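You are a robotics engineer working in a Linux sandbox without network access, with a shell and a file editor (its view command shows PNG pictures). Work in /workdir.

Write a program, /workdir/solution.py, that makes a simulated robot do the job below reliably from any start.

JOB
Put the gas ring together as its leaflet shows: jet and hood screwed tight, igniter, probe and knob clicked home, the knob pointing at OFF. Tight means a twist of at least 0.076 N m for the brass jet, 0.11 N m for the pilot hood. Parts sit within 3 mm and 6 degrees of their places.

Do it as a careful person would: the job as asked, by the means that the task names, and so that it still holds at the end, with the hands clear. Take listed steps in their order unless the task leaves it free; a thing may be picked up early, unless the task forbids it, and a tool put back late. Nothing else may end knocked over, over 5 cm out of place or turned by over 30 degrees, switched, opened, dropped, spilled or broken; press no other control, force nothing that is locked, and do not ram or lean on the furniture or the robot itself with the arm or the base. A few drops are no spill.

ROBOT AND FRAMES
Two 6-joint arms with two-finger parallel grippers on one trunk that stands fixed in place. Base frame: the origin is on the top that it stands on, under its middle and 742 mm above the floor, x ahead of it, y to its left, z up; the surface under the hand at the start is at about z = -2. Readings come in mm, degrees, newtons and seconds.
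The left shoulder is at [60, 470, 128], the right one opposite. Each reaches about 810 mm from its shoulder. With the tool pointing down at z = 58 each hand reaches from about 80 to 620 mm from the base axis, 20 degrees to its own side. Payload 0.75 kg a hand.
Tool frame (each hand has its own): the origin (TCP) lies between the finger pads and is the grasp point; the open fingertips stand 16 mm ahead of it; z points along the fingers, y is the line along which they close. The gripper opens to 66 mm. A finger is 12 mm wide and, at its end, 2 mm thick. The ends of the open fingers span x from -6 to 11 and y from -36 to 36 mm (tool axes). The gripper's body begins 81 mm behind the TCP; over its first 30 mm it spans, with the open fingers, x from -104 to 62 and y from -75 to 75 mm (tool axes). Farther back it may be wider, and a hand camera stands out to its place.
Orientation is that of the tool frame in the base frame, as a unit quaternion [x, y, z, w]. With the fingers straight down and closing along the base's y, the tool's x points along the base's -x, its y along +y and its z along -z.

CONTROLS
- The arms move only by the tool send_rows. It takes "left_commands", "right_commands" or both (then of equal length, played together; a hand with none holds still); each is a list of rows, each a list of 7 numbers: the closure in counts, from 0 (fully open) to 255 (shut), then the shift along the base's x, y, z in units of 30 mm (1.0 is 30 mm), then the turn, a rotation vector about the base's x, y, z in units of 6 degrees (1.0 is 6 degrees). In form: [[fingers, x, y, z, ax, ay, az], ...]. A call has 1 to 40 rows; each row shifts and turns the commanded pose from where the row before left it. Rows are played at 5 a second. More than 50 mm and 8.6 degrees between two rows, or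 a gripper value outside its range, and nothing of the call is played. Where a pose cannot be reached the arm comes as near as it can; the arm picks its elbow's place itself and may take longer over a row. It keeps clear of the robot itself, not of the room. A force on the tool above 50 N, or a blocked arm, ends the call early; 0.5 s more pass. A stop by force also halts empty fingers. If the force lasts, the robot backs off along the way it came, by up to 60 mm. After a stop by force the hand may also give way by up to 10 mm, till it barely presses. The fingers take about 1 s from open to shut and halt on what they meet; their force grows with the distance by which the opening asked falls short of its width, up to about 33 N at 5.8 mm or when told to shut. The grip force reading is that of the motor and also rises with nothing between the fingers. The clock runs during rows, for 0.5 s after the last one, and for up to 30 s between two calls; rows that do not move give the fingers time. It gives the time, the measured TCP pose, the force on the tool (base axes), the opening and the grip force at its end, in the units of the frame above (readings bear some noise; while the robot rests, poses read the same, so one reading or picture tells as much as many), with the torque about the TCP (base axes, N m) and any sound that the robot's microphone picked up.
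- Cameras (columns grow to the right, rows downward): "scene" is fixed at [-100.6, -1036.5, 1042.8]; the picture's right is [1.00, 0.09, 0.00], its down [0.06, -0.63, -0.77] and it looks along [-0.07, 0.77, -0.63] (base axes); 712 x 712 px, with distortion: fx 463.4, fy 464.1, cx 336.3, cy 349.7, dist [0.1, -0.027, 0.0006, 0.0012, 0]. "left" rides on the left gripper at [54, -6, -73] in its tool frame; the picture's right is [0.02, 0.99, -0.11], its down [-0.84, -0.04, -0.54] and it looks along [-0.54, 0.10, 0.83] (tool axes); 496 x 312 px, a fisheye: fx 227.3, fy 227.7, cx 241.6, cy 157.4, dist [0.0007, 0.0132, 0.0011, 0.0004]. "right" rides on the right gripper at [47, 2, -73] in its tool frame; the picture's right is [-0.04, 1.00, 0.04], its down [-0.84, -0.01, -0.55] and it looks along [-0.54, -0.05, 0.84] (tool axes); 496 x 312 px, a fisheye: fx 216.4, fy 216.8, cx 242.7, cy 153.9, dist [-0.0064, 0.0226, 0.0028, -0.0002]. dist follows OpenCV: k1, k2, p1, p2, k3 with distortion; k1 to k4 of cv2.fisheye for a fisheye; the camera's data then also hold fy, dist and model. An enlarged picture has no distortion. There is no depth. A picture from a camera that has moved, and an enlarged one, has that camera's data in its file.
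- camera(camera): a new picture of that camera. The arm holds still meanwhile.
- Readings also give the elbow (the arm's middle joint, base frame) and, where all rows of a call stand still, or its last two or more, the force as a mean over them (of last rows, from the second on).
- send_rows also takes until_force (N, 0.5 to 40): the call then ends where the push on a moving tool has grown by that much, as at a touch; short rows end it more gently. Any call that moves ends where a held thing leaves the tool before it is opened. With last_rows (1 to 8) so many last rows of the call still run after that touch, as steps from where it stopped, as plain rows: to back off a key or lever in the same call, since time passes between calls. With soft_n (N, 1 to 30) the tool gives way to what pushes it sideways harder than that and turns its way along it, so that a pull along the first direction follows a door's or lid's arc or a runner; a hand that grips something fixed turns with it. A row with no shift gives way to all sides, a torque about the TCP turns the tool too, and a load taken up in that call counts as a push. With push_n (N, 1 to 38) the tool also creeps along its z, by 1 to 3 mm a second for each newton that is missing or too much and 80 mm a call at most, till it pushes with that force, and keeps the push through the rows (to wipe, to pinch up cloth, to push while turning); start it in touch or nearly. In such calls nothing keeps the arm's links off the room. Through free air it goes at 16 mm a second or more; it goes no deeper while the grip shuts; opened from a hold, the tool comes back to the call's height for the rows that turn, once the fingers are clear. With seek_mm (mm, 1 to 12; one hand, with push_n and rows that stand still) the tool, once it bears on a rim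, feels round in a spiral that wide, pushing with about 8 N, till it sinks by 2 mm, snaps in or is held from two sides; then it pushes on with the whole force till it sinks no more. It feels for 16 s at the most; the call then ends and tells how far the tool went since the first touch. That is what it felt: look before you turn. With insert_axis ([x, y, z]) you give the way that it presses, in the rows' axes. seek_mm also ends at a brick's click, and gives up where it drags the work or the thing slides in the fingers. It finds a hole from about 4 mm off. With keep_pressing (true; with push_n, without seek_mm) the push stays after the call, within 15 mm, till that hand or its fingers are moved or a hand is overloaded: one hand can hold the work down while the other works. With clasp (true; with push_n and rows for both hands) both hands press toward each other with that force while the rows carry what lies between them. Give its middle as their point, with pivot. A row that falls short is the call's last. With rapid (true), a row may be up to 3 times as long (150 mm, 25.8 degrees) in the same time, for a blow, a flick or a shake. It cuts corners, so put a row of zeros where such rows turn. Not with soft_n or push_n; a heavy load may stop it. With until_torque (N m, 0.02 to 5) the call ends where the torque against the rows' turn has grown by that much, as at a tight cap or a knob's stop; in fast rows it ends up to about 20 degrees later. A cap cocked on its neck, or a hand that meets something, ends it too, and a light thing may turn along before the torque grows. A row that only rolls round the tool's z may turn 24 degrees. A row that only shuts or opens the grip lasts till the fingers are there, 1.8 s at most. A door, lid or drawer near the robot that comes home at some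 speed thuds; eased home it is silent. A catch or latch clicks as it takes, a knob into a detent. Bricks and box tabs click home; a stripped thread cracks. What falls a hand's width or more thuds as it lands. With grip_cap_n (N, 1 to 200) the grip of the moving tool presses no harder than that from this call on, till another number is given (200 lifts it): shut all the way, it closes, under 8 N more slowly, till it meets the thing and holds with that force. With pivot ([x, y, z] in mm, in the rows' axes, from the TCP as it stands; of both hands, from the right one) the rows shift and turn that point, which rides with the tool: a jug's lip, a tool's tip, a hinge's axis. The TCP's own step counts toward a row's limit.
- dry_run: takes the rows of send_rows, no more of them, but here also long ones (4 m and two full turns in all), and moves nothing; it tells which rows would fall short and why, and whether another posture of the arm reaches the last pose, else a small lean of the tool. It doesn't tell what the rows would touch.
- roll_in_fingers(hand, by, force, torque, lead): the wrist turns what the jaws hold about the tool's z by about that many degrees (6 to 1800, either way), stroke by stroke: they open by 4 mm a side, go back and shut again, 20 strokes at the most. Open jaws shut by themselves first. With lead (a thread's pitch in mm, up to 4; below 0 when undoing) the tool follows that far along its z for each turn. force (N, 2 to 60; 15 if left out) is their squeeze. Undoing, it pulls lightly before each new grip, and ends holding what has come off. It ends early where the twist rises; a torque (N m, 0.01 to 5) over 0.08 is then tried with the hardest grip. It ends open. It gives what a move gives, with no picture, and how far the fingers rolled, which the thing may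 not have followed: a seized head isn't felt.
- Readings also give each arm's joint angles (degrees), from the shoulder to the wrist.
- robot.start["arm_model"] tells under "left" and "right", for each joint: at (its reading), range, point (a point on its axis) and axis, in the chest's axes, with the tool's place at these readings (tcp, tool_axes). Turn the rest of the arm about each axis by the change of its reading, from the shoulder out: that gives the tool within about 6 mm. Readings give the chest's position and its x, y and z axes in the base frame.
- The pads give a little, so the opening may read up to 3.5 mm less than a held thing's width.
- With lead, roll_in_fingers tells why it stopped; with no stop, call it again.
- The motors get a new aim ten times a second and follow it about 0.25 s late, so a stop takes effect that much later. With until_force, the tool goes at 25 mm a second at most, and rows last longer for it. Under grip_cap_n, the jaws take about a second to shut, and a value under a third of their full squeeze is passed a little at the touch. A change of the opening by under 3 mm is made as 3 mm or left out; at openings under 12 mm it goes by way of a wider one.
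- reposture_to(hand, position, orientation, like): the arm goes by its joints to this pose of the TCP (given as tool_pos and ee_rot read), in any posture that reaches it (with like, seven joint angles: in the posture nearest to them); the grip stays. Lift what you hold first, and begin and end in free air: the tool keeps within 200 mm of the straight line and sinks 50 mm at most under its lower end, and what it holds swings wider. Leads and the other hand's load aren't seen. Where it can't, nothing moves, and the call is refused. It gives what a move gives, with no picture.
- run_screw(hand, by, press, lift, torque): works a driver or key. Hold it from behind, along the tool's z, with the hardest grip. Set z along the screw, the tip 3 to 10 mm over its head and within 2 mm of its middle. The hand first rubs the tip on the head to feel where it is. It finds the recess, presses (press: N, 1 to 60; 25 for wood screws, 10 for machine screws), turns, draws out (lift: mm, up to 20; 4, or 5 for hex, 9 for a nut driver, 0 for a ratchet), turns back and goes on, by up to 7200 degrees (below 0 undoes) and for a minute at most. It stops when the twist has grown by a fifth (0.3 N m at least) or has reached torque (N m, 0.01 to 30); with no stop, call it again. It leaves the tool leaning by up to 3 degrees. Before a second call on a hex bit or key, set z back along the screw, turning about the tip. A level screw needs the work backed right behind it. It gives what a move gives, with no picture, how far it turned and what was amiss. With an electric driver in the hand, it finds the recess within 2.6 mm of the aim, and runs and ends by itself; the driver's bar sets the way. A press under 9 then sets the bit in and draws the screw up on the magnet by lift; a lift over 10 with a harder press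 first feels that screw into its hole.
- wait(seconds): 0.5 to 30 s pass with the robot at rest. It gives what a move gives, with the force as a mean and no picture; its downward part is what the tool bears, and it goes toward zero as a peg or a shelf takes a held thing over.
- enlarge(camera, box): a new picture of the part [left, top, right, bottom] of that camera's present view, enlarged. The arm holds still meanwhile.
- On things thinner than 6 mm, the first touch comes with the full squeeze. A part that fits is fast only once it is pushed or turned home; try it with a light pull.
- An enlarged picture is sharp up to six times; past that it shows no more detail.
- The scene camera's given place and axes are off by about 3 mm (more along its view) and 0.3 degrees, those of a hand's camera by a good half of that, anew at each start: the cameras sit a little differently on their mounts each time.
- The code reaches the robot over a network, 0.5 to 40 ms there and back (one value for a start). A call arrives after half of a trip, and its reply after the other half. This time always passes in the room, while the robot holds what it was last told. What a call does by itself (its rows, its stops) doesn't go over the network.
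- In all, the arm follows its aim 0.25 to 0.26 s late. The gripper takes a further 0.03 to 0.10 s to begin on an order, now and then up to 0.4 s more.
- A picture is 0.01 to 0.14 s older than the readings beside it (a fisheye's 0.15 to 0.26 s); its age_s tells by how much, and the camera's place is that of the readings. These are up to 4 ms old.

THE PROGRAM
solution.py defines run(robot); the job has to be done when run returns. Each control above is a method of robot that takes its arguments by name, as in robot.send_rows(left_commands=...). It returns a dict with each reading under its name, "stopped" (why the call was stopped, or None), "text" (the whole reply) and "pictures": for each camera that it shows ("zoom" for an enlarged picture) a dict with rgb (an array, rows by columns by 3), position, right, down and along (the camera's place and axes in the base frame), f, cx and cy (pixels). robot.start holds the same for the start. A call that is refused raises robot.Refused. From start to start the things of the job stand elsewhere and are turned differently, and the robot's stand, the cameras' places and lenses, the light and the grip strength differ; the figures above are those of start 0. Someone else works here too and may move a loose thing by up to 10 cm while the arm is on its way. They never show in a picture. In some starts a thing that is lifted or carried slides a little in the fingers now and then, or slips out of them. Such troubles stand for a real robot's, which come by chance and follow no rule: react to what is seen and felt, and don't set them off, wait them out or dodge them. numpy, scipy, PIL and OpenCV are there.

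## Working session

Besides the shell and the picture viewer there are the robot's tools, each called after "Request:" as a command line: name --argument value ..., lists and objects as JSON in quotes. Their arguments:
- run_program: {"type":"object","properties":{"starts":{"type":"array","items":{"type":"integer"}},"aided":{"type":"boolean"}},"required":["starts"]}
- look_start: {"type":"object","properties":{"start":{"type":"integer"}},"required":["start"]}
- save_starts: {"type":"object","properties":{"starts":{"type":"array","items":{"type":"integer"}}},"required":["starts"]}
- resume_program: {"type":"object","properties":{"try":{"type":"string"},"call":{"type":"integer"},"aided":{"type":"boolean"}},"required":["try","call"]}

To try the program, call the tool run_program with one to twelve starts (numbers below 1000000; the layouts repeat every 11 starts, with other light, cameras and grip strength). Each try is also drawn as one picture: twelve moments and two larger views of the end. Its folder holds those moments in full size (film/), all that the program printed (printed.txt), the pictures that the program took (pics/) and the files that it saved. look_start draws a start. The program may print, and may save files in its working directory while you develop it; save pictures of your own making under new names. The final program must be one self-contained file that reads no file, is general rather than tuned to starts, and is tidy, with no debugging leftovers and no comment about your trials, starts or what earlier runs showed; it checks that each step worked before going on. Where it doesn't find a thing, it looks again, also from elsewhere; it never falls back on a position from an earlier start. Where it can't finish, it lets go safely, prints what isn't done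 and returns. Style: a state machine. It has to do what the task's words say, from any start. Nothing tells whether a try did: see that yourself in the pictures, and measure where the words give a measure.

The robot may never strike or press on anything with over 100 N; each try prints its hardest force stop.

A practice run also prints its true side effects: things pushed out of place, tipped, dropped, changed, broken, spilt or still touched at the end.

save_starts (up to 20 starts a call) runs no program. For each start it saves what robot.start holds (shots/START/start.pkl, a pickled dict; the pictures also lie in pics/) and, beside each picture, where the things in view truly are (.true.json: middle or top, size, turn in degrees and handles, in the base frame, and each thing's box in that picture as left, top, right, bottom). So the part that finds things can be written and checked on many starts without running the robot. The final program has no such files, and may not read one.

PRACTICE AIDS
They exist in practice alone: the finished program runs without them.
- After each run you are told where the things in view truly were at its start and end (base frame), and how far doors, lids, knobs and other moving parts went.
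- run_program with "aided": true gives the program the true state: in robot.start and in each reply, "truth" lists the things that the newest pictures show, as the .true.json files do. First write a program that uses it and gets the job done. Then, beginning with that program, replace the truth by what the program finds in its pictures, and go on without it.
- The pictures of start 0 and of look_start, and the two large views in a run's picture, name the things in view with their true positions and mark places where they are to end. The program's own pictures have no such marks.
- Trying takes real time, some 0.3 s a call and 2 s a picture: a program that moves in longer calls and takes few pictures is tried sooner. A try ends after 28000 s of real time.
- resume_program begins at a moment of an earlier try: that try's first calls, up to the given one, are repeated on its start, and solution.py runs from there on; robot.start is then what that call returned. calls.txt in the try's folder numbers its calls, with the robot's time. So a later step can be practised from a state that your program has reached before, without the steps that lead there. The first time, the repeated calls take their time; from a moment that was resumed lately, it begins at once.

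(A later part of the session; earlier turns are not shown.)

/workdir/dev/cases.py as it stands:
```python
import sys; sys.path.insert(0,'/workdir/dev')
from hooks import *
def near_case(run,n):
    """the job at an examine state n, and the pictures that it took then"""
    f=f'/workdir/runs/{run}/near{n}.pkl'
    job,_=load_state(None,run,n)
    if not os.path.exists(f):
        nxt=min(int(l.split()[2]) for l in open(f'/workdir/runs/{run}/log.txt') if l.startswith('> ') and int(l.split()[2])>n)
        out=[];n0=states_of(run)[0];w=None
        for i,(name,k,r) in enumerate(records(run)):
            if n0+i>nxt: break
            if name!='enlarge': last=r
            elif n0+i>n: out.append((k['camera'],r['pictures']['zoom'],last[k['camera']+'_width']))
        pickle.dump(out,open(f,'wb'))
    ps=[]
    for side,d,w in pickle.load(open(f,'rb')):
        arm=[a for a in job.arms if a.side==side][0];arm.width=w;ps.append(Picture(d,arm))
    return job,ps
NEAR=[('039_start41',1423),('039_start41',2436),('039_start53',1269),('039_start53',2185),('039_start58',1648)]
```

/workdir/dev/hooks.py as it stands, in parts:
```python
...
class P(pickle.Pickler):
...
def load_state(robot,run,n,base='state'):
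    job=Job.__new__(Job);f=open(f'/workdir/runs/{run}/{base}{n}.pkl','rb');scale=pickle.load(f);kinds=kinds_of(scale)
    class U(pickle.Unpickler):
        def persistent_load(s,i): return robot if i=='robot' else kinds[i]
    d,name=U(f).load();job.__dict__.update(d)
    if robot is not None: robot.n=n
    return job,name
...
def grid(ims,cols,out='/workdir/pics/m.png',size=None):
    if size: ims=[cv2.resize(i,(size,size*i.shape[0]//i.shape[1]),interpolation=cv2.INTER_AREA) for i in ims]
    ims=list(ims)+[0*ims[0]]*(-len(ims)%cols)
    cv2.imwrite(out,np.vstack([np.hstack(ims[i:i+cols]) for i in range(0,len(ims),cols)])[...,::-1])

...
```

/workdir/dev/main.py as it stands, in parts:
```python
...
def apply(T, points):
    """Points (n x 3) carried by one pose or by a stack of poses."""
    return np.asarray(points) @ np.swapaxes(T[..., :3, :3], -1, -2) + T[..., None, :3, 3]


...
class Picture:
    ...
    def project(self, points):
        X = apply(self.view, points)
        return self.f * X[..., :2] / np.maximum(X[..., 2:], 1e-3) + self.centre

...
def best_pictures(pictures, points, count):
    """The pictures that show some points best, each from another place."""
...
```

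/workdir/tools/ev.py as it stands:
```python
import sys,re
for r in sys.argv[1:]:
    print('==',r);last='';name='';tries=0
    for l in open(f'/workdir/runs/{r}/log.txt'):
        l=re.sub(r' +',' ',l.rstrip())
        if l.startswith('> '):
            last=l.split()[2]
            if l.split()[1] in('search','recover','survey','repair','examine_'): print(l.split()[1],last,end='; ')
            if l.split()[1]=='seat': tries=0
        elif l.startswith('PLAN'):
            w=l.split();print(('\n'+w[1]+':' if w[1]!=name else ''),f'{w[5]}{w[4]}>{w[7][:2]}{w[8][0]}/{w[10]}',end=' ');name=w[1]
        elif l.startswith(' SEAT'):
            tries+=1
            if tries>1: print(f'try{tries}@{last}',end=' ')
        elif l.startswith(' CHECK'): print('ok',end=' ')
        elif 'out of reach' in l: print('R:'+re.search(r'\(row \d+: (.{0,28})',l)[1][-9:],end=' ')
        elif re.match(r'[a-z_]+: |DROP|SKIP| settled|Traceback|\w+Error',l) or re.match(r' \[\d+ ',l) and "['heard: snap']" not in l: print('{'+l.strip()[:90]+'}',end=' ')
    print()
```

Request:
run_program --starts '[2002,2003,2004,2005,2006,2007,2008,2009,2010,2011]'

```text
start 2002: the program ran to its end; ended at 1494 s after 1462 calls; force stops 0; side effects: none; picture: runs/040_start2002/film.png
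truly, at the start (base frame, mm): gas ring body middle [251.0, 175.0, 25.0], turned -174.0 degrees; air collar middle [467.0, 501.0, 17.0], turned -120.0 degrees; burner dish middle [293.0, 439.0, 10.0], turned 9.0 degrees; burner cross middle [438.0, 374.0, 20.0], turned -86.0 degrees; burner head middle [425.0, 232.0, 7.0], turned 129.0 degrees; burner head middle [564.0, 435.0, 7.0], turned 26.0 degrees; burner head middle [127.0, -34.0, 7.0], turned -96.0 degrees; burner head middle [445.0, 92.0, 7.0], turned -91.0 degrees; pan support middle [343.0, -123.0, 49.0], turned -74.0 degrees; pan support middle [388.0, -110.0, 49.0], turned -74.0 degrees; pan support middle [433.0, -97.0, 49.0], turned -74.0 degrees; pan support middle [477.0, -85.0, 49.0], turned -74.0 degrees; brass jet middle [214.0, -37.0, 6.0], turned 117.0 degrees; pilot hood middle [456.0, 181.0, 5.0], turned -119.0 degrees; spark igniter middle [401.0, -210.0, 33.0], turned -13.0 degrees; flame probe middle [464.0, -195.0, 33.0], turned -4.0 degrees
truly, at the end (base frame, mm): gas ring body middle [251.0, 175.0, 25.0], turned -174.0 degrees; air collar middle [282.0, 186.0, 54.0], turned -174.0 degrees; burner dish middle [283.0, 187.0, 41.0], turned -60.0 degrees; burner cross middle [282.0, 185.0, 85.0], turned -84.0 degrees; burner head middle [286.0, 147.0, 93.0], turned 70.0 degrees; burner head middle [320.0, 189.0, 93.0], turned -13.0 degrees; burner head middle [278.0, 223.0, 93.0], turned -35.0 degrees; burner head middle [244.0, 181.0, 93.0], turned -99.0 degrees; pan support middle [222.0, 235.0, 73.0], turned 141.0 degrees; pan support middle [343.0, 137.0, 74.0], turned -39.0 degrees; pan support middle [473.0, -55.0, 11.0], turned -81.0 degrees; pan support middle [331.0,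 246.0, 73.0], turned 51.0 degrees; brass jet middle [214.0, -37.0, 6.0], turned 117.0 degrees; pilot hood middle [456.0, 181.0, 5.0], turned -119.0 degrees; spark igniter middle [400.0, -211.0, 33.0], turned -13.0 degrees; flame probe middle [463.0, -196.0, 33.0], turned -4.0 degrees
> finish 1461 1469.6 2640
The gas ring is assembled.

start 2003: the program ran to its end; ended at 1734 s after 1610 calls; force stops 0; side effects: none; picture: runs/040_start2003/film.png
truly, at the start (base frame, mm): gas ring body middle [115.0, 240.0, 20.0], turned 8.0 degrees; air collar middle [411.0, 596.0, 11.0], turned 152.0 degrees; burner dish middle [226.0, 563.0, 3.0], turned 110.0 degrees; burner cross middle [517.0, 574.0, 14.0], turned -82.0 degrees; burner head middle [442.0, 387.0, 1.0], turned 19.0 degrees; burner head middle [339.0, 244.0, 1.0], turned 8.0 degrees; burner head middle [256.0, -25.0, 1.0], turned -100.0 degrees; burner head middle [361.0, 310.0, 1.0], turned 82.0 degrees; pan support middle [333.0, 1.0, 45.0], turned -90.0 degrees; pan support middle [382.0, 1.0, 45.0], turned -90.0 degrees; pan support middle [431.0, 2.0, 45.0], turned -90.0 degrees; pan support middle [480.0, 2.0, 45.0], turned -90.0 degrees; brass jet middle [112.0, 16.0, -1.0], turned -18.0 degrees; pilot hood middle [389.0, 406.0, -1.0], turned -10.0 degrees; spark igniter middle [367.0, -85.0, 30.0], turned -90.0 degrees; flame probe middle [446.0, -85.0, 30.0], turned -90.0 degrees
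truly, at the end (base frame, mm): gas ring body middle [115.0, 240.0, 20.0], turned 8.0 degrees; air collar middle [82.0, 227.0, 51.0], turned 7.0 degrees; burner dish middle [83.0, 227.0, 37.0], turned 2.0 degrees; burner cross middle [82.0, 227.0, 83.0], turned -173.0 degrees; burner head middle [76.0, 266.0, 91.0], turned -91.0 degrees; burner head middle [42.0, 222.0, 91.0], turned -34.0 degrees; burner head middle [122.0, 232.0, 91.0], turned -127.0 degrees; burner head middle [87.0, 186.0, 91.0], turned 29.0 degrees; pan support middle [132.0, 292.0, 70.0], turned 53.0 degrees; pan support middle [33.0, 161.0, 71.0], turned -127.0 degrees; pan support middle [17.0, 276.0, 70.0], turned 143.0 degrees; pan support middle [148.0, 178.0, 70.0], turned -37.0 degrees; brass jet middle [112.0, 16.0, -1.0], turned -18.0 degrees; pilot hood middle [389.0, 406.0, -1.0], turned -10.0 degrees; spark igniter middle [368.0, -87.0, 30.0], turned -89.0 degrees; flame probe middle [447.0, -86.0, 30.0], turned -89.0 degrees
> finish 1609 1721.4 2531
The gas ring is assembled.

start 2004: the program ran to its end; ended at 1679 s after 1619 calls; force stops 0; side effects: none; picture: runs/040_start2004/film.png
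truly, at the start (base frame, mm): gas ring body middle [246.0, 96.0, 18.0], turned 87.0 degrees; air collar middle [240.0, 343.0, 9.0], turned 47.0 degrees; burner dish middle [302.0, 493.0, 2.0], turned 61.0 degrees; burner cross middle [506.0, 434.0, 12.0], turned 135.0 degrees; burner head middle [407.0, 153.0, -1.0], turned -64.0 degrees; burner head middle [432.0, 267.0, -1.0], turned 100.0 degrees; burner head middle [490.0, 278.0, -1.0], turned -155.0 degrees; burner head middle [494.0, 178.0, -1.0], turned -50.0 degrees; pan support middle [331.0, -142.0, 42.0], turned -90.0 degrees; pan support middle [378.0, -142.0, 42.0], turned -90.0 degrees; pan support middle [425.0, -141.0, 42.0], turned -90.0 degrees; pan support middle [472.0, -141.0, 42.0], turned -90.0 degrees; brass jet middle [204.0, -133.0, -2.0], turned 15.0 degrees; pilot hood middle [86.0, 33.0, -3.0], turned -137.0 degrees; spark igniter middle [364.0, -224.0, 27.0], turned -90.0 degrees; flame probe middle [443.0, -198.0, 25.0], turned 78.0 degrees
truly, at the end (base frame, mm): gas ring body middle [246.0, 96.0, 18.0], turned 87.0 degrees; air collar middle [252.0, 63.0, 47.0], turned -2.0 degrees; burner dish middle [252.0, 63.0, 34.0], turned 8.0 degrees; burner cross middle [252.0, 62.0, 78.0], turned 88.0 degrees; burner head middle [214.0, 64.0, 86.0], turned -97.0 degrees; burner head middle [251.0, 24.0, 86.0], turned 38.0 degrees; burner head middle [254.0, 101.0, 86.0], turned -135.0 degrees; burner head middle [291.0, 61.0, 86.0], turned -64.0 degrees; pan support middle [200.0, 121.0, 66.0], turned 132.0 degrees; pan support middle [311.0, 115.0, 66.0], turned 42.0 degrees; pan support middle [192.0, 10.0, 67.0], turned -138.0 degrees; pan support middle [304.0, 4.0, 66.0],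 turned -48.0 degrees; brass jet middle [204.0, -133.0, -2.0], turned 15.0 degrees; pilot hood middle [86.0, 33.0, -3.0], turned -137.0 degrees; spark igniter middle [363.0, -227.0, 27.0], turned -90.0 degrees; flame probe middle [443.0, -202.0, 25.0], turned 78.0 degrees
> finish 1618 1671.2 2568
The gas ring is assembled.

start 2005: the program ran to its end; ended at 3003 s after 2681 calls; force stops 0; side effects: none; picture: runs/040_start2005/film.png
truly, at the start (base frame, mm): gas ring body middle [217.0, 177.0, 23.0], turned 84.0 degrees; air collar middle [483.0, 529.0, 14.0], turned 162.0 degrees; burner dish middle [254.0, 463.0, 6.0], turned 70.0 degrees; burner cross middle [447.0, 420.0, 17.0], turned -104.0 degrees; burner head middle [416.0, 243.0, 4.0], turned 58.0 degrees; burner head middle [112.0, -73.0, 4.0], turned 59.0 degrees; burner head middle [473.0, 53.0, 4.0], turned 10.0 degrees; burner head middle [428.0, 325.0, 4.0], turned -95.0 degrees; pan support middle [291.0, -116.0, 47.0], turned 21.0 degrees; pan support middle [338.0, -86.0, 47.0], turned -80.0 degrees; pan support middle [385.0, -77.0, 47.0], turned -80.0 degrees; pan support middle [433.0, -69.0, 47.0], turned -80.0 degrees; brass jet middle [179.0, -31.0, 2.0], turned 47.0 degrees; pilot hood middle [375.0, 167.0, 2.0], turned 68.0 degrees; spark igniter middle [331.0, -157.0, 30.0], turned 19.0 degrees; flame probe middle [413.0, -143.0, 30.0], turned -142.0 degrees
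truly, at the end (base frame, mm): gas ring body middle [217.0, 177.0, 23.0], turned 84.0 degrees; air collar middle [222.0, 143.0, 52.0], turned 84.0 degrees; burner dish middle [222.0, 141.0, 39.0], turned -3.0 degrees; burner cross middle [222.0, 143.0, 84.0], turned 173.0 degrees; burner head middle [182.0, 148.0, 92.0], turned 25.0 degrees; burner head middle [227.0, 182.0, 92.0], turned 111.0 degrees; burner head middle [260.0, 139.0, 92.0], turned 19.0 degrees; burner head middle [216.0, 104.0, 92.0], turned -165.0 degrees; pan support middle [132.0, -53.0, 0.0], turned 90.0 degrees; pan support middle [284.0, 192.0, 71.0], turned 39.0 degrees; pan support middle [159.0, 92.0, 72.0], turned -140.0 degrees; pan support middle [172.0, 204.0, 71.0], turned 129.0 degrees; brass jet middle [212.0, -65.0, 2.0], turned 155.0 degrees; pilot hood middle [375.0, 167.0, 2.0], turned 68.0 degrees; spark igniter middle [329.0, -160.0, 30.0], turned 19.0 degrees; flame probe middle [411.0, -145.0, 30.0], turned -142.0 degrees

-

start 2006: the program ran to its end; ended at 1558 s after 1418 calls; force stops 0; side effects: none; picture: runs/040_start2006/film.png
truly, at the start (base frame, mm): gas ring body middle [224.0, 129.0, 22.0], turned 169.0 degrees; air collar middle [520.0, 469.0, 14.0], turned -158.0 degrees; burner dish middle [256.0, 448.0, 6.0], turned 19.0 degrees; burner cross middle [426.0, 399.0, 17.0], turned -88.0 degrees; burner head middle [161.0, -172.0, 4.0], turned -19.0 degrees; burner head middle [438.0, 230.0, 4.0], turned -98.0 degrees; burner head middle [455.0, 162.0, 4.0], turned -74.0 degrees; burner head middle [466.0, 64.0, 4.0], turned -97.0 degrees; pan support middle [270.0, -82.0, 47.0], turned -93.0 degrees; pan support middle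 [318.0, -85.0, 47.0], turned -93.0 degrees; pan support middle [366.0, -87.0, 47.0], turned -93.0 degrees; pan support middle [415.0, -89.0, 47.0], turned -93.0 degrees; brass jet middle [166.0, -84.0, 2.0], turned -79.0 degrees; pilot hood middle [451.0, 304.0, 2.0], turned -42.0 degrees; spark igniter middle [300.0, -169.0, 32.0], turned -93.0 degrees; flame probe middle [368.0, -196.0, 30.0], turned 70.0 degrees
truly, at the end (base frame, mm): gas ring body middle [224.0, 129.0, 22.0], turned 169.0 degrees; air collar middle [259.0, 130.0, 52.0], turned 169.0 degrees; burner dish middle [259.0, 131.0, 39.0], turned 2.0 degrees; burner cross middle [260.0, 129.0, 84.0], turned -101.0 degrees; burner head middle [299.0, 122.0, 92.0], turned -76.0 degrees; burner head middle [253.0, 90.0, 92.0], turned -153.0 degrees; burner head middle [221.0, 137.0, 92.0], turned -101.0 degrees; burner head middle [267.0, 168.0, 92.0], turned -37.0 degrees; pan support middle [326.0, 175.0, 72.0], turned 34.0 degrees; pan support middle [213.0, 198.0, 73.0], turned 125.0 degrees; pan support middle [305.0, 63.0, 72.0], turned -56.0 degrees; pan support middle [192.0, 85.0, 72.0], turned -146.0 degrees; brass jet middle [167.0, -86.0, 2.0], turned -77.0 degrees; pilot hood middle [451.0, 304.0, 2.0], turned -42.0 degrees; spark igniter middle [298.0, -170.0, 32.0], turned -93.0 degrees; flame probe middle [366.0, -198.0, 30.0], turned 70.0 degrees
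> finish 1417 1549.0 2475
The gas ring is assembled.

start 2007: the program ran to its end; ended at 1924 s after 1996 calls; force stops 0; side effects: none; picture: runs/040_start2007/film.png
truly, at the start (base frame, mm): gas ring body middle [327.0, 125.0, 22.0], turned -85.0 degrees; air collar middle [437.0, 369.0, 14.0], turned 107.0 degrees; burner dish middle [234.0, 389.0, 6.0], turned -106.0 degrees; burner cross middle [545.0, 429.0, 17.0], turned 164.0 degrees; burner head middle [486.0, 235.0, 4.0], turned -164.0 degrees; burner head middle [143.0, -88.0, 4.0], turned 148.0 degrees; burner head middle [476.0, 78.0, 4.0], turned -73.0 degrees; burner head middle [226.0, -138.0, 4.0], turned -145.0 degrees; pan support middle [329.0, -121.0, 46.0], turned -97.0 degrees; pan support middle [375.0, -127.0, 46.0], turned -97.0 degrees; pan support middle [421.0, -133.0, 46.0], turned -97.0 degrees; pan support middle [466.0, -139.0, 46.0], turned -97.0 degrees; brass jet middle [184.0, 91.0, 3.0], turned 22.0 degrees; pilot hood middle [137.0, 1.0, 2.0], turned 98.0 degrees; spark igniter middle [350.0, -206.0, 31.0], turned -97.0 degrees; flame probe middle [424.0, -216.0, 31.0], turned -97.0 degrees
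truly, at the end (base frame, mm): gas ring body middle [327.0, 125.0, 22.0], turned -85.0 degrees; air collar middle [317.0, 156.0, 51.0], turned 95.0 degrees; burner dish middle [315.0, 157.0, 38.0], turned -126.0 degrees; burner cross middle [317.0, 155.0, 81.0], turned 95.0 degrees; burner head middle [280.0, 152.0, 89.0], turned 173.0 degrees; burner head middle [314.0, 193.0, 89.0], turned -150.0 degrees; burner head middle [320.0, 117.0, 89.0], turned -58.0 degrees; burner head middle [354.0, 158.0, 89.0], turned 61.0 degrees; pan support middle [351.0, 30.0, 34.0], turned 154.0 degrees; pan support middle [366.0, 215.0, 69.0], turned 50.0 degrees; pan support middle [376.0, 107.0, 69.0], turned -40.0 degrees; pan support middle [257.0, 205.0, 69.0], turned 140.0 degrees; brass jet middle [184.0, 91.0, 3.0], turned 22.0 degrees; pilot hood middle [137.0, 1.0, 2.0], turned 98.0 degrees; spark igniter middle [349.0, -205.0, 31.0], turned -99.0 degrees; flame probe middle [422.0, -217.0, 31.0], turned -104.0 degrees
> finish 1995 1891.8 3168
The gas ring is assembled.

start 2008: the program ran to its end; ended at 1998 s after 2031 calls; force stops 0; side effects: ring finger0 was dropped, not set down; picture: runs/040_start2008/film.png
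truly, at the start (base frame, mm): gas ring body middle [318.0, 59.0, 26.0], turned -103.0 degrees; air collar middle [522.0, 411.0, 17.0], turned 34.0 degrees; burner dish middle [316.0, 347.0, 10.0], turned 170.0 degrees; burner cross middle [467.0, 280.0, 20.0], turned -96.0 degrees; burner head middle [499.0, 195.0, 7.0], turned 74.0 degrees; burner head middle [514.0, 146.0, 7.0], turned -84.0 degrees; burner head middle [503.0, -34.0, 7.0], turned 2.0 degrees; burner head middle [518.0, 36.0, 7.0], turned -76.0 degrees; pan support middle [302.0, -182.0, 50.0], turned -93.0 degrees; pan support middle [349.0, -185.0, 50.0], turned -93.0 degrees; pan support middle [396.0, -187.0, 50.0], turned -93.0 degrees; pan support middle [443.0, -189.0, 50.0], turned -93.0 degrees; brass jet middle [137.0, -43.0, 6.0], turned 33.0 degrees; pilot hood middle [212.0, -187.0, 5.0], turned 120.0 degrees; spark igniter middle [324.0, -289.0, 33.0], turned -66.0 degrees; flame probe middle [408.0, -250.0, 33.0], turned 156.0 degrees
truly, at the end (base frame, mm): gas ring body middle [318.0, 59.0, 26.0], turned -103.0 degrees; air collar middle [318.0, 92.0, 55.0], turned -13.0 degrees; burner dish middle [318.0, 94.0, 42.0], turned 143.0 degrees; burner cross middle [318.0, 92.0, 86.0], turned -103.0 degrees; burner head middle [281.0, 100.0, 94.0], turned 21.0 degrees; burner head middle [310.0, 54.0, 94.0], turned -44.0 degrees; burner head middle [355.0, 83.0, 94.0], turned -82.0 degrees; burner head middle [327.0, 129.0, 94.0], turned -90.0 degrees; pan support middle [280.0, 30.0, 46.0], turned -148.0 degrees; pan support middle [275.0, 160.0, 75.0], turned 122.0 degrees; pan support middle [359.0, 26.0, 74.0], turned -58.0 degrees; pan support middle [384.0, 134.0, 74.0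], turned 32.0 degrees; brass jet middle [137.0, -43.0, 6.0], turned 33.0 degrees; pilot hood middle [212.0, -187.0, 5.0], turned 120.0 degrees; spark igniter middle [320.0, -288.0, 33.0], turned -66.0 degrees; flame probe middle [404.0, -250.0, 33.0], turned 156.0 degrees
> finish 2030 1983.9 3411
The gas ring is assembled.

start 2009: the program ran to its end; ended at 1673 s after 1650 calls; force stops 0; side effects: none; picture: runs/040_start2009/film.png
truly, at the start (base frame, mm): gas ring body middle [232.0, 142.0, 24.0], turned -96.0 degrees; air collar middle [414.0, 455.0, 15.0], turned 95.0 degrees; burner dish middle [248.0, 400.0, 7.0], turned -80.0 degrees; burner cross middle [479.0, 385.0, 18.0], turned -97.0 degrees; burner head middle [437.0, 203.0, 5.0], turned -101.0 degrees; burner head middle [479.0, 168.0, 5.0], turned -51.0 degrees; burner head middle [457.0, 58.0, 5.0], turned -75.0 degrees; pan support middle [295.0, -139.0, 48.0], turned -92.0 degrees; pan support middle [343.0, -141.0, 48.0], turned -92.0 degrees; pan support middle [391.0, -143.0, 48.0], turned -92.0 degrees; pan support middle [439.0, -145.0, 48.0], turned -92.0 degrees; brass jet middle [201.0, -187.0, 3.0], turned 173.0 degrees; pilot hood middle [491.0, -225.0, 3.0], turned 93.0 degrees; spark igniter middle [325.0, -225.0, 33.0], turned -92.0 degrees; flame probe middle [423.0, -215.0, 31.0], turned -34.0 degrees; gas knob middle [445.0, -20.0, 7.0], turned -92.0 degrees
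truly, at the end (base frame, mm): gas ring body middle [232.0, 142.0, 24.0], turned -96.0 degrees; air collar middle [228.0, 176.0, 53.0], turned -6.0 degrees; burner dish middle [228.0, 178.0, 40.0], turned -101.0 degrees; burner cross middle [228.0, 176.0, 85.0], turned 175.0 degrees; burner head middle [189.0, 179.0, 93.0], turned 175.0 degrees; burner head middle [225.0, 136.0, 93.0], turned -28.0 degrees; burner head middle [232.0, 215.0, 93.0], turned -82.0 degrees; burner head middle [267.0, 172.0, 93.0], turned -61.0 degrees; pan support middle [278.0, 115.0, 73.0], turned -51.0 degrees; pan support middle [290.0, 227.0, 73.0], turned 39.0 degrees; pan support middle [95.0, 11.0, 1.0], turned -83.0 degrees; pan support middle [176.0, 240.0, 73.0], turned 129.0 degrees; brass jet middle [201.0, -187.0, 3.0], turned 173.0 degrees; pilot hood middle [491.0, -225.0, 3.0], turned 93.0 degrees; spark igniter middle [325.0, -226.0, 33.0], turned -92.0 degrees; flame probe middle [423.0, -216.0, 31.0], turned -33.0 degrees
> finish 1649 1647.3 2649
The gas ring is assembled.

start 2010: the program ran to its end; ended at 1450 s after 1415 calls; force stops 0; side effects: none; picture: runs/040_start2010/film.png
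truly, at the start (base frame, mm): gas ring body middle [231.0, 63.0, 20.0], turned -178.0 degrees; air collar middle [552.0, 465.0, 12.0], turned 19.0 degrees; burner dish middle [253.0, 372.0, 4.0], turned -88.0 degrees; burner cross middle [446.0, 357.0, 14.0], turned -82.0 degrees; burner head middle [148.0, -99.0, 1.0], turned -82.0 degrees; burner head middle [425.0, 175.0, 1.0], turned -69.0 degrees; burner head middle [538.0, -157.0, 1.0], turned -70.0 degrees; burner head middle [497.0, 260.0, 1.0], turned 97.0 degrees; pan support middle [284.0, -171.0, 45.0], turned -83.0 degrees; pan support middle [333.0, -165.0, 45.0], turned -83.0 degrees; pan support middle [381.0, -159.0, 45.0], turned -83.0 degrees; pan support middle [429.0, -153.0, 45.0], turned -83.0 degrees; brass jet middle [197.0, -87.0, 0.0], turned -170.0 degrees; pilot hood middle [408.0, -12.0, -1.0], turned -152.0 degrees; spark igniter middle [329.0, -252.0, 30.0], turned -83.0 degrees; flame probe middle [406.0, -242.0, 30.0], turned -83.0 degrees
truly, at the end (base frame, mm): gas ring body middle [214.0, 64.0, 20.0], turned 177.0 degrees; air collar middle [249.0, 70.0, 50.0], turned -3.0 degrees; burner dish middle [249.0, 69.0, 37.0], turned -108.0 degrees; burner cross middle [250.0, 70.0, 83.0], turned -93.0 degrees; burner head middle [253.0, 110.0, 91.0], turned -58.0 degrees; burner head middle [210.0, 72.0, 91.0], turned -101.0 degrees; burner head middle [290.0, 68.0, 91.0], turned -154.0 degrees; burner head middle [248.0, 31.0, 91.0], turned 177.0 degrees; pan support middle [195.0, 131.0, 70.0], turned 132.0 degrees; pan support middle [309.0, 124.0, 70.0], turned 42.0 degrees; pan support middle [189.0, 16.0, 70.0], turned -138.0 degrees; pan support middle [303.0, 10.0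, 70.0], turned -48.0 degrees; brass jet middle [197.0, -87.0, 0.0], turned -170.0 degrees; pilot hood middle [408.0, -12.0, -1.0], turned -152.0 degrees; spark igniter middle [326.0, -251.0, 30.0], turned -84.0 degrees; flame probe middle [403.0, -243.0, 30.0], turned -84.0 degrees
> finish 1414 1443.1 2375
The gas ring is assembled.

start 2011: the program ran to its end; ended at 1463 s after 1413 calls; force stops 0; side effects: none; picture: runs/040_start2011/film.png
truly, at the start (base frame, mm): gas ring body middle [241.0, 151.0, 23.0], turned -175.0 degrees; air collar middle [183.0, 349.0, 15.0], turned -82.0 degrees; burner dish middle [327.0, 363.0, 7.0], turned 17.0 degrees; burner cross middle [486.0, 438.0, 18.0], turned 111.0 degrees; burner head middle [594.0, 433.0, 5.0], turned -86.0 degrees; burner head middle [195.0, -152.0, 5.0], turned 118.0 degrees; burner head middle [460.0, 332.0, 5.0], turned 81.0 degrees; burner head middle [345.0, -34.0, 5.0], turned -95.0 degrees; pan support middle [305.0, -130.0, 48.0], turned -87.0 degrees; pan support middle [353.0, -127.0, 48.0], turned -87.0 degrees; pan support middle [401.0, -124.0, 48.0], turned -87.0 degrees; pan support middle [449.0, -122.0, 48.0], turned -87.0 degrees; brass jet middle [164.0, -11.0, 3.0], turned 1.0 degrees; pilot hood middle [433.0, 153.0, 3.0], turned 126.0 degrees; spark igniter middle [405.0, -202.0, 31.0], turned 88.0 degrees; flame probe middle [352.0, -185.0, 31.0], turned 29.0 degrees
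truly, at the end (base frame, mm): gas ring body middle [241.0, 151.0, 23.0], turned -175.0 degrees; air collar middle [273.0, 162.0, 53.0], turned -85.0 degrees; burner dish middle [273.0, 162.0, 40.0], turned -22.0 degrees; burner cross middle [272.0, 162.0, 84.0], turned 95.0 degrees; burner head middle [276.0, 124.0, 93.0], turned -167.0 degrees; burner head middle [312.0, 165.0, 93.0], turned 73.0 degrees; burner head middle [234.0, 159.0, 93.0], turned 58.0 degrees; burner head middle [269.0, 201.0, 93.0], turned -93.0 degrees; pan support middle [211.0, 214.0, 73.0], turned 140.0 degrees; pan support middle [221.0, 100.0, 73.0], turned -130.0 degrees; pan support middle [334.0, 111.0, 72.0], turned -40.0 degrees; pan support middle [324.0, 223.0, 72.0], turned 50.0 degrees; brass jet middle [168.0, -7.0, 3.0], turned 1.0 degrees; pilot hood middle [433.0, 153.0, 3.0], turned 126.0 degrees; spark igniter middle [423.0, -191.0, 9.0], turned 161.0 degrees; flame probe middle [344.0, -196.0, 9.0], turned 32.0 degrees
> finish 1412 1454.5 2404
The gas ring is assembled.
```

```bash
cd /workdir && python3 tools/ev.py 040_start2002 040_start2005 040_start2007 040_start2008 040_start2009 | grep -E "^(==|support)" | sed -E 's/\{carry: [^}]*\}//g; s/\{\[[0-9]+ send_rows\] \[.stopped[^}]*\}/{stop}/g; s/settled support/S/g; s/([0-9]{2,})\.[0-9]+/\1/g; s/R:the robot //g; s/DROP support/DROP/g'
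```

```text
== 040_start2002
support: R10>11F/19 {DROP 6 17 [342 -77 154]} {[669 send_rows] ['heard: thud']}  recover 670; search 671; {S 0.73 [339 -74 10] [ 0.93 -0. 0.37] -0.3}  L8.4>14T/38 ok  R10>11F/18 {DROP 6 17 [372 -63 150]}  recover 820; search 821; {S 0.75 [374 -53 8.67] [ 0.03 -0.99 -0.12] -0.3}  R10>11F/19  L0.0>13T/0 ok  R10>12T/41 {DROP 3 11 [ 425 -102 140 ]}  recover 1073; search 1074; {S 0.73 [477 -53 9.76] [-0.01 -1. -0. ] 7.3}  L16>12T/47 ok survey 1180; survey 1277; survey 1363; {plan: no way is left to get the support to its seat} {SKIP: {'support'}} 
== 040_start2005
support: R7.0>12F/2  L0.0>11T/0 {DROP 6 18 [143 107 196]}  recover 816; search 817; survey 912; survey 1061;  R5.5>12F/2  L0.0>11T/0 ok  R10>12F/3 {DROP 20 27 [189 36 168]} {[1386 send_rows] ['heard: thud']}  recover 1387; search 1388; {S 0.74 [193 54 24 ] [0.53 0.26 0.8 ] -0.5} survey 1434; {S 0.76 [168 -47 -0.88] [0. 1. 0.01] -0.6}  R5.5>12F/2  L0.0>14T/0 ok  R17>13F/17  R3.1>12T/10 {DROP 5 17 [239 59 159]}  recover 1830; search 1831; {S 0.7 [205 20 -1.14] [ 0.01 1. -0.01] -1.6} survey 1879; {S 0.72 [162 -59 -0.47] [-0. 1. 0.01] -0.9}  R19>12T/39 {take: the hand has met something} survey 2020;  R21>12T/40 ok  L26>NoF/1  L13>13T/40 {DROP 6 28 [154 -20 117]} {[2248 send_rows] ['heard: thud']}  recover 2249; search 2250; survey 2347; {S 0.72 [114 -59 -0.86] [0.01 1. 0.01] -1.0}  L25>NoF/1 {approach: the left hand did not get to its place} recover 2488;  R25>NoF/1 search 2537; {S 0.73 [129 -50 -0.71] [-0. 1. 0.01] -1.0}  L13>13T/39 {approach: the left hand did not get to its place} recover 2588;  L14>13T/39 {approach: the left hand did not get to its place} recover 2596;  L16>13T/39 {approach: the left hand did not get to its place} recover 2604;  L17>13T/39 {approach: the left hand did not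 get to its place} recover 2612;  L17>13T/49 {approach: the left hand did not get to its place} recover 2620;  L18>13T/39 {approach: the left hand did not get to its place} recover 2628;  L19>13T/39 {approach: the left hand did not get to its place} recover 2636;  L19>13T/39 {approach: the left hand did not get to its place} recover 2644;  L19>13T/49 {approach: the left hand did not get to its place} recover 2652;  L21>13T/49 {approach: the left hand did not get to its place} recover 2660;  L21>13T/39 {approach: the left hand did not get to its place} recover 2668;  L22>13T/39 {approach: the left hand did not get to its place} recover 2676; 
== 040_start2007
support: R7.4>14F/7 {DROP 1 14 [ 458 -168 146]}  recover 601; search 602; {S 0.74 [ 462 -146 45 ] [0.05 0. 1. ] 7.7}  R7.5>14F/7  L0.0>13T/0 ok  R8.0>14F/11 {lift: the support has jammed in its socket}  R7.8>14F/8 {DROP 9 12 [276 39 151 ]}  recover 907; search 908; survey 932; survey 1029;  R7.6>14F/8  L0.0>12T/0 ok  R10>11T/39 {DROP 6 13 [395 -64 143]} {[1322 send_rows] ['heard: thud']}  recover 1323; search 1324; survey 1347; {S 0.71 [509 -54 0.04] [ 0.03 -1. 0.01] -0.5} survey 1468;  R41>NoF/40 search 1606; {S 0.75 [ 210 -121 -0.31] [-0.02 -1. -0.01] -0.9}  L14>11T/40 ok survey 1708; survey 1805; survey 1897; {plan: no way is left to get the support to its seat} {SKIP: {'support'}} 
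== 040_start2008
support: R6.5>14F/1  L0.0>13T/0 {DROP 5 18 [238 50 209]}  recover 655; search 656;  L0.1>13T/2 ok  R5.1>14F/3 {DROP 13 14 [228 34 148]}  recover 789; search 790; survey 814; survey 947;  R6.5>14F/1 try2@1091  L0.0>12T/0 ok  R1.0>11T/7 {DROP 2 12 [ 388 -216 145]}  recover 1279; search 1280; {S 0.65 [ 386 -191 49] [ 0.05 -0.17 0.98] 8.1} survey 1326; {S 0.46 [551 -54 42 ] [ 0.12 -0.16 -0.98] -3.2}  R1.3>11T/12 {lift: the support has jammed in its socket}  R2.3>11T/9 ok  R102>NoF/34 search 1616; survey 1661; survey 1771; survey 1875; {S 0.71 [277 26 45] [0.25 0.92 0.31] 32} {plan: no way is left to get the support to its seat} {SKIP: {'support'}} 
== 040_start2009
support: R9.3>14F/8  L0.0>13T/0 {DROP 1 18 [147 114 159]}  recover 711; search 712;  L0.1>13T/2 ok  R8.5>14F/8  L0.0>12T/0 {DROP 9 33 [180 130 224 ]} {[913 send_rows] ['heard: thud']}  recover 914; search 915; {S 0.7 [93 12 -0.29] [ 0.01 1. -0.02] -1.3}  R9.7>14F/9  L0.0>12T/0 ok  R8.3>11T/39 {DROP 6 15 [320 -66 169]} {[1155 send_rows] ['heard: thud']}  recover 1156; search 1157; {S 0.67 [362 -38 -0.36] [ 0.01 1. -0.01] -0.7}  R25>NoF/1 search 1247; {S 0.76 [ 120 -134 -0.43] [0.02 1. 0.02] -0.9}  L13>11T/39 ok survey 1362; survey 1459; survey 1551; {plan: no way is left to get the support to its seat} {SKIP: {'support'}} 
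```

```bash
cd /workdir && for r in "2005 817 1300" "2007 908 1200" "2008 790 1100"; do set -- $r; echo "== $1"; awk -v a=$2 -v b=$3 '/^> /{n=$3} n>=a && n<=b' runs/040_start$1/log.txt | grep -E "found|settled|^> (examine|take_stock|survey)" | sed -E 's/#[0-9]+//g; s/ +/ /g; s/([0-9]{2,})\.[0-9]+/\1/g; s/^> ([a-z_]+ [0-9]+).*/\1/' | tr '\n' ';' | cut -c1-1500; echo; done; cd dev; cat > t41.py <<'E'
from cases import *
ims=[]
a=sys.argv[1:]
for run,n,x,y,z in zip(*[a[i::5] for i in range(5)]):
    job,_=load_state(None,run,int(n),'stock');P=np.array([x,y,z],float)
    for p in (best_pictures(job.pictures,P+box(*[(-20,20)]*3),2)*2)[:2]:
        u=p.project(P[None])[0];r=90*p.f/apply(p.view,[P])[0,2]
        M=np.array([[195/r,0,195-u[0]*195/r],[0,195/r,195-u[1]*195/r]]);ims.append(cv2.warpAffine((255*(p.rgb/255)**.6).astype(np.uint8),M,(390,390)))
grid(ims,4)
E
ls ../runs/040_start200[25789]/stock* | sed 's/.*start//; s/\/stock/:/; s/.pkl//' | tr '\n' ' '
```

```text
== 2005
take_stock 840; found support 1.07 [331 122 106] [-0.37 -0.89 0.26] True;examine 840; settled support 0.25 [323 165 29. ] [-0.92 0.03 -0.38] -8.3;take_stock 862; found support 1.23 [-70 -38 25] [ 0.22 -0.87 0.44] True;examine 862; settled support 0.39 [-8.83 -7.69 67] [ 0.07 -0.8 0.6 ] 42;take_stock 887; found support 1.27 [-0.25 0.43 56 ] [-0.02 0.99 0.12] True;examine 887; settled support 0.25 [-19. -30 108] [ 0.57 0.26 -0.78] 61;take_stock 912;examine 912;survey 912;take_stock 1015;examine 1015;examine 1038;examine 1061;survey 1061;take_stock 1159;examine 1159;

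== 2007
take_stock 932;examine 932;survey 932;take_stock 1029;examine 1029;survey 1029;take_stock 1121;examine 1121;

== 2008
take_stock 814;examine 814;survey 814;take_stock 923; found support 1.53 [245 24 34] [ 0.92 -0.24 -0.3 ] True;examine 923; settled support 0.44 [235 26 30] [ 0.9 -0.16 0.41] 21;take_stock 947;examine 947;survey 947;take_stock 1051;examine 1051;

2002:1097 2002:1277 2002:1363 2002:1461 2002:155 2002:178 2002:285 2002:694 2002:844 2002:98 2005:1015 2005:105 2005:1159 2005:1412 2005:1537 2005:161 2005:1855 2005:1983 2005:2118 2005:2274 2005:2296 2005:2321 2005:2347 2005:2462 2005:2560 2005:283 2005:530 2005:840 2005:862 2005:887 2005:912 2007:1029 2007:1121 2007:1347 2007:1445 2007:1560 2007:157 2007:1628 2007:1805 2007:1897 2007:1995 2007:625 2007:932 2007:98 2008:1051 2008:110 2008:1303 2008:1437 2008:1638 2008:1661 2008:168 2008:1771 2008:1875 2008:1985 2008:2007 2008:680 2008:814 2008:923 2008:947 2009:1181 2009:1269 2009:1459 2009:155 2009:1551 2009:1649 2009:736 2009:938 2009:97 
```

```bash
cd /workdir; ls; wc -l src/*.py; df -h . | tail -1; ls runs | tail -15
```

```text
dev
pics
runs
shots
solution.py
src
start0
tools
   124 src/a_geom.py
   394 src/b_models.py
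   395 src/c_vision.py
   223 src/d_arm.py
   187 src/e_plan.py
   275 src/f_scene.py
   102 src/g_route.py
   648 src/h_job.py
  2348 total
/dev/vda        252G   55G   28G  67% /
loose9.pkl
probe.npy
sup.pkl
sup2.pkl
sv0.pkl
sv1.pkl
sv10.pkl
sv13.pkl
sv16.pkl
sv18.pkl
sv3.pkl
sv4.pkl
sv6.pkl
sv8.pkl
sv9.pkl
```

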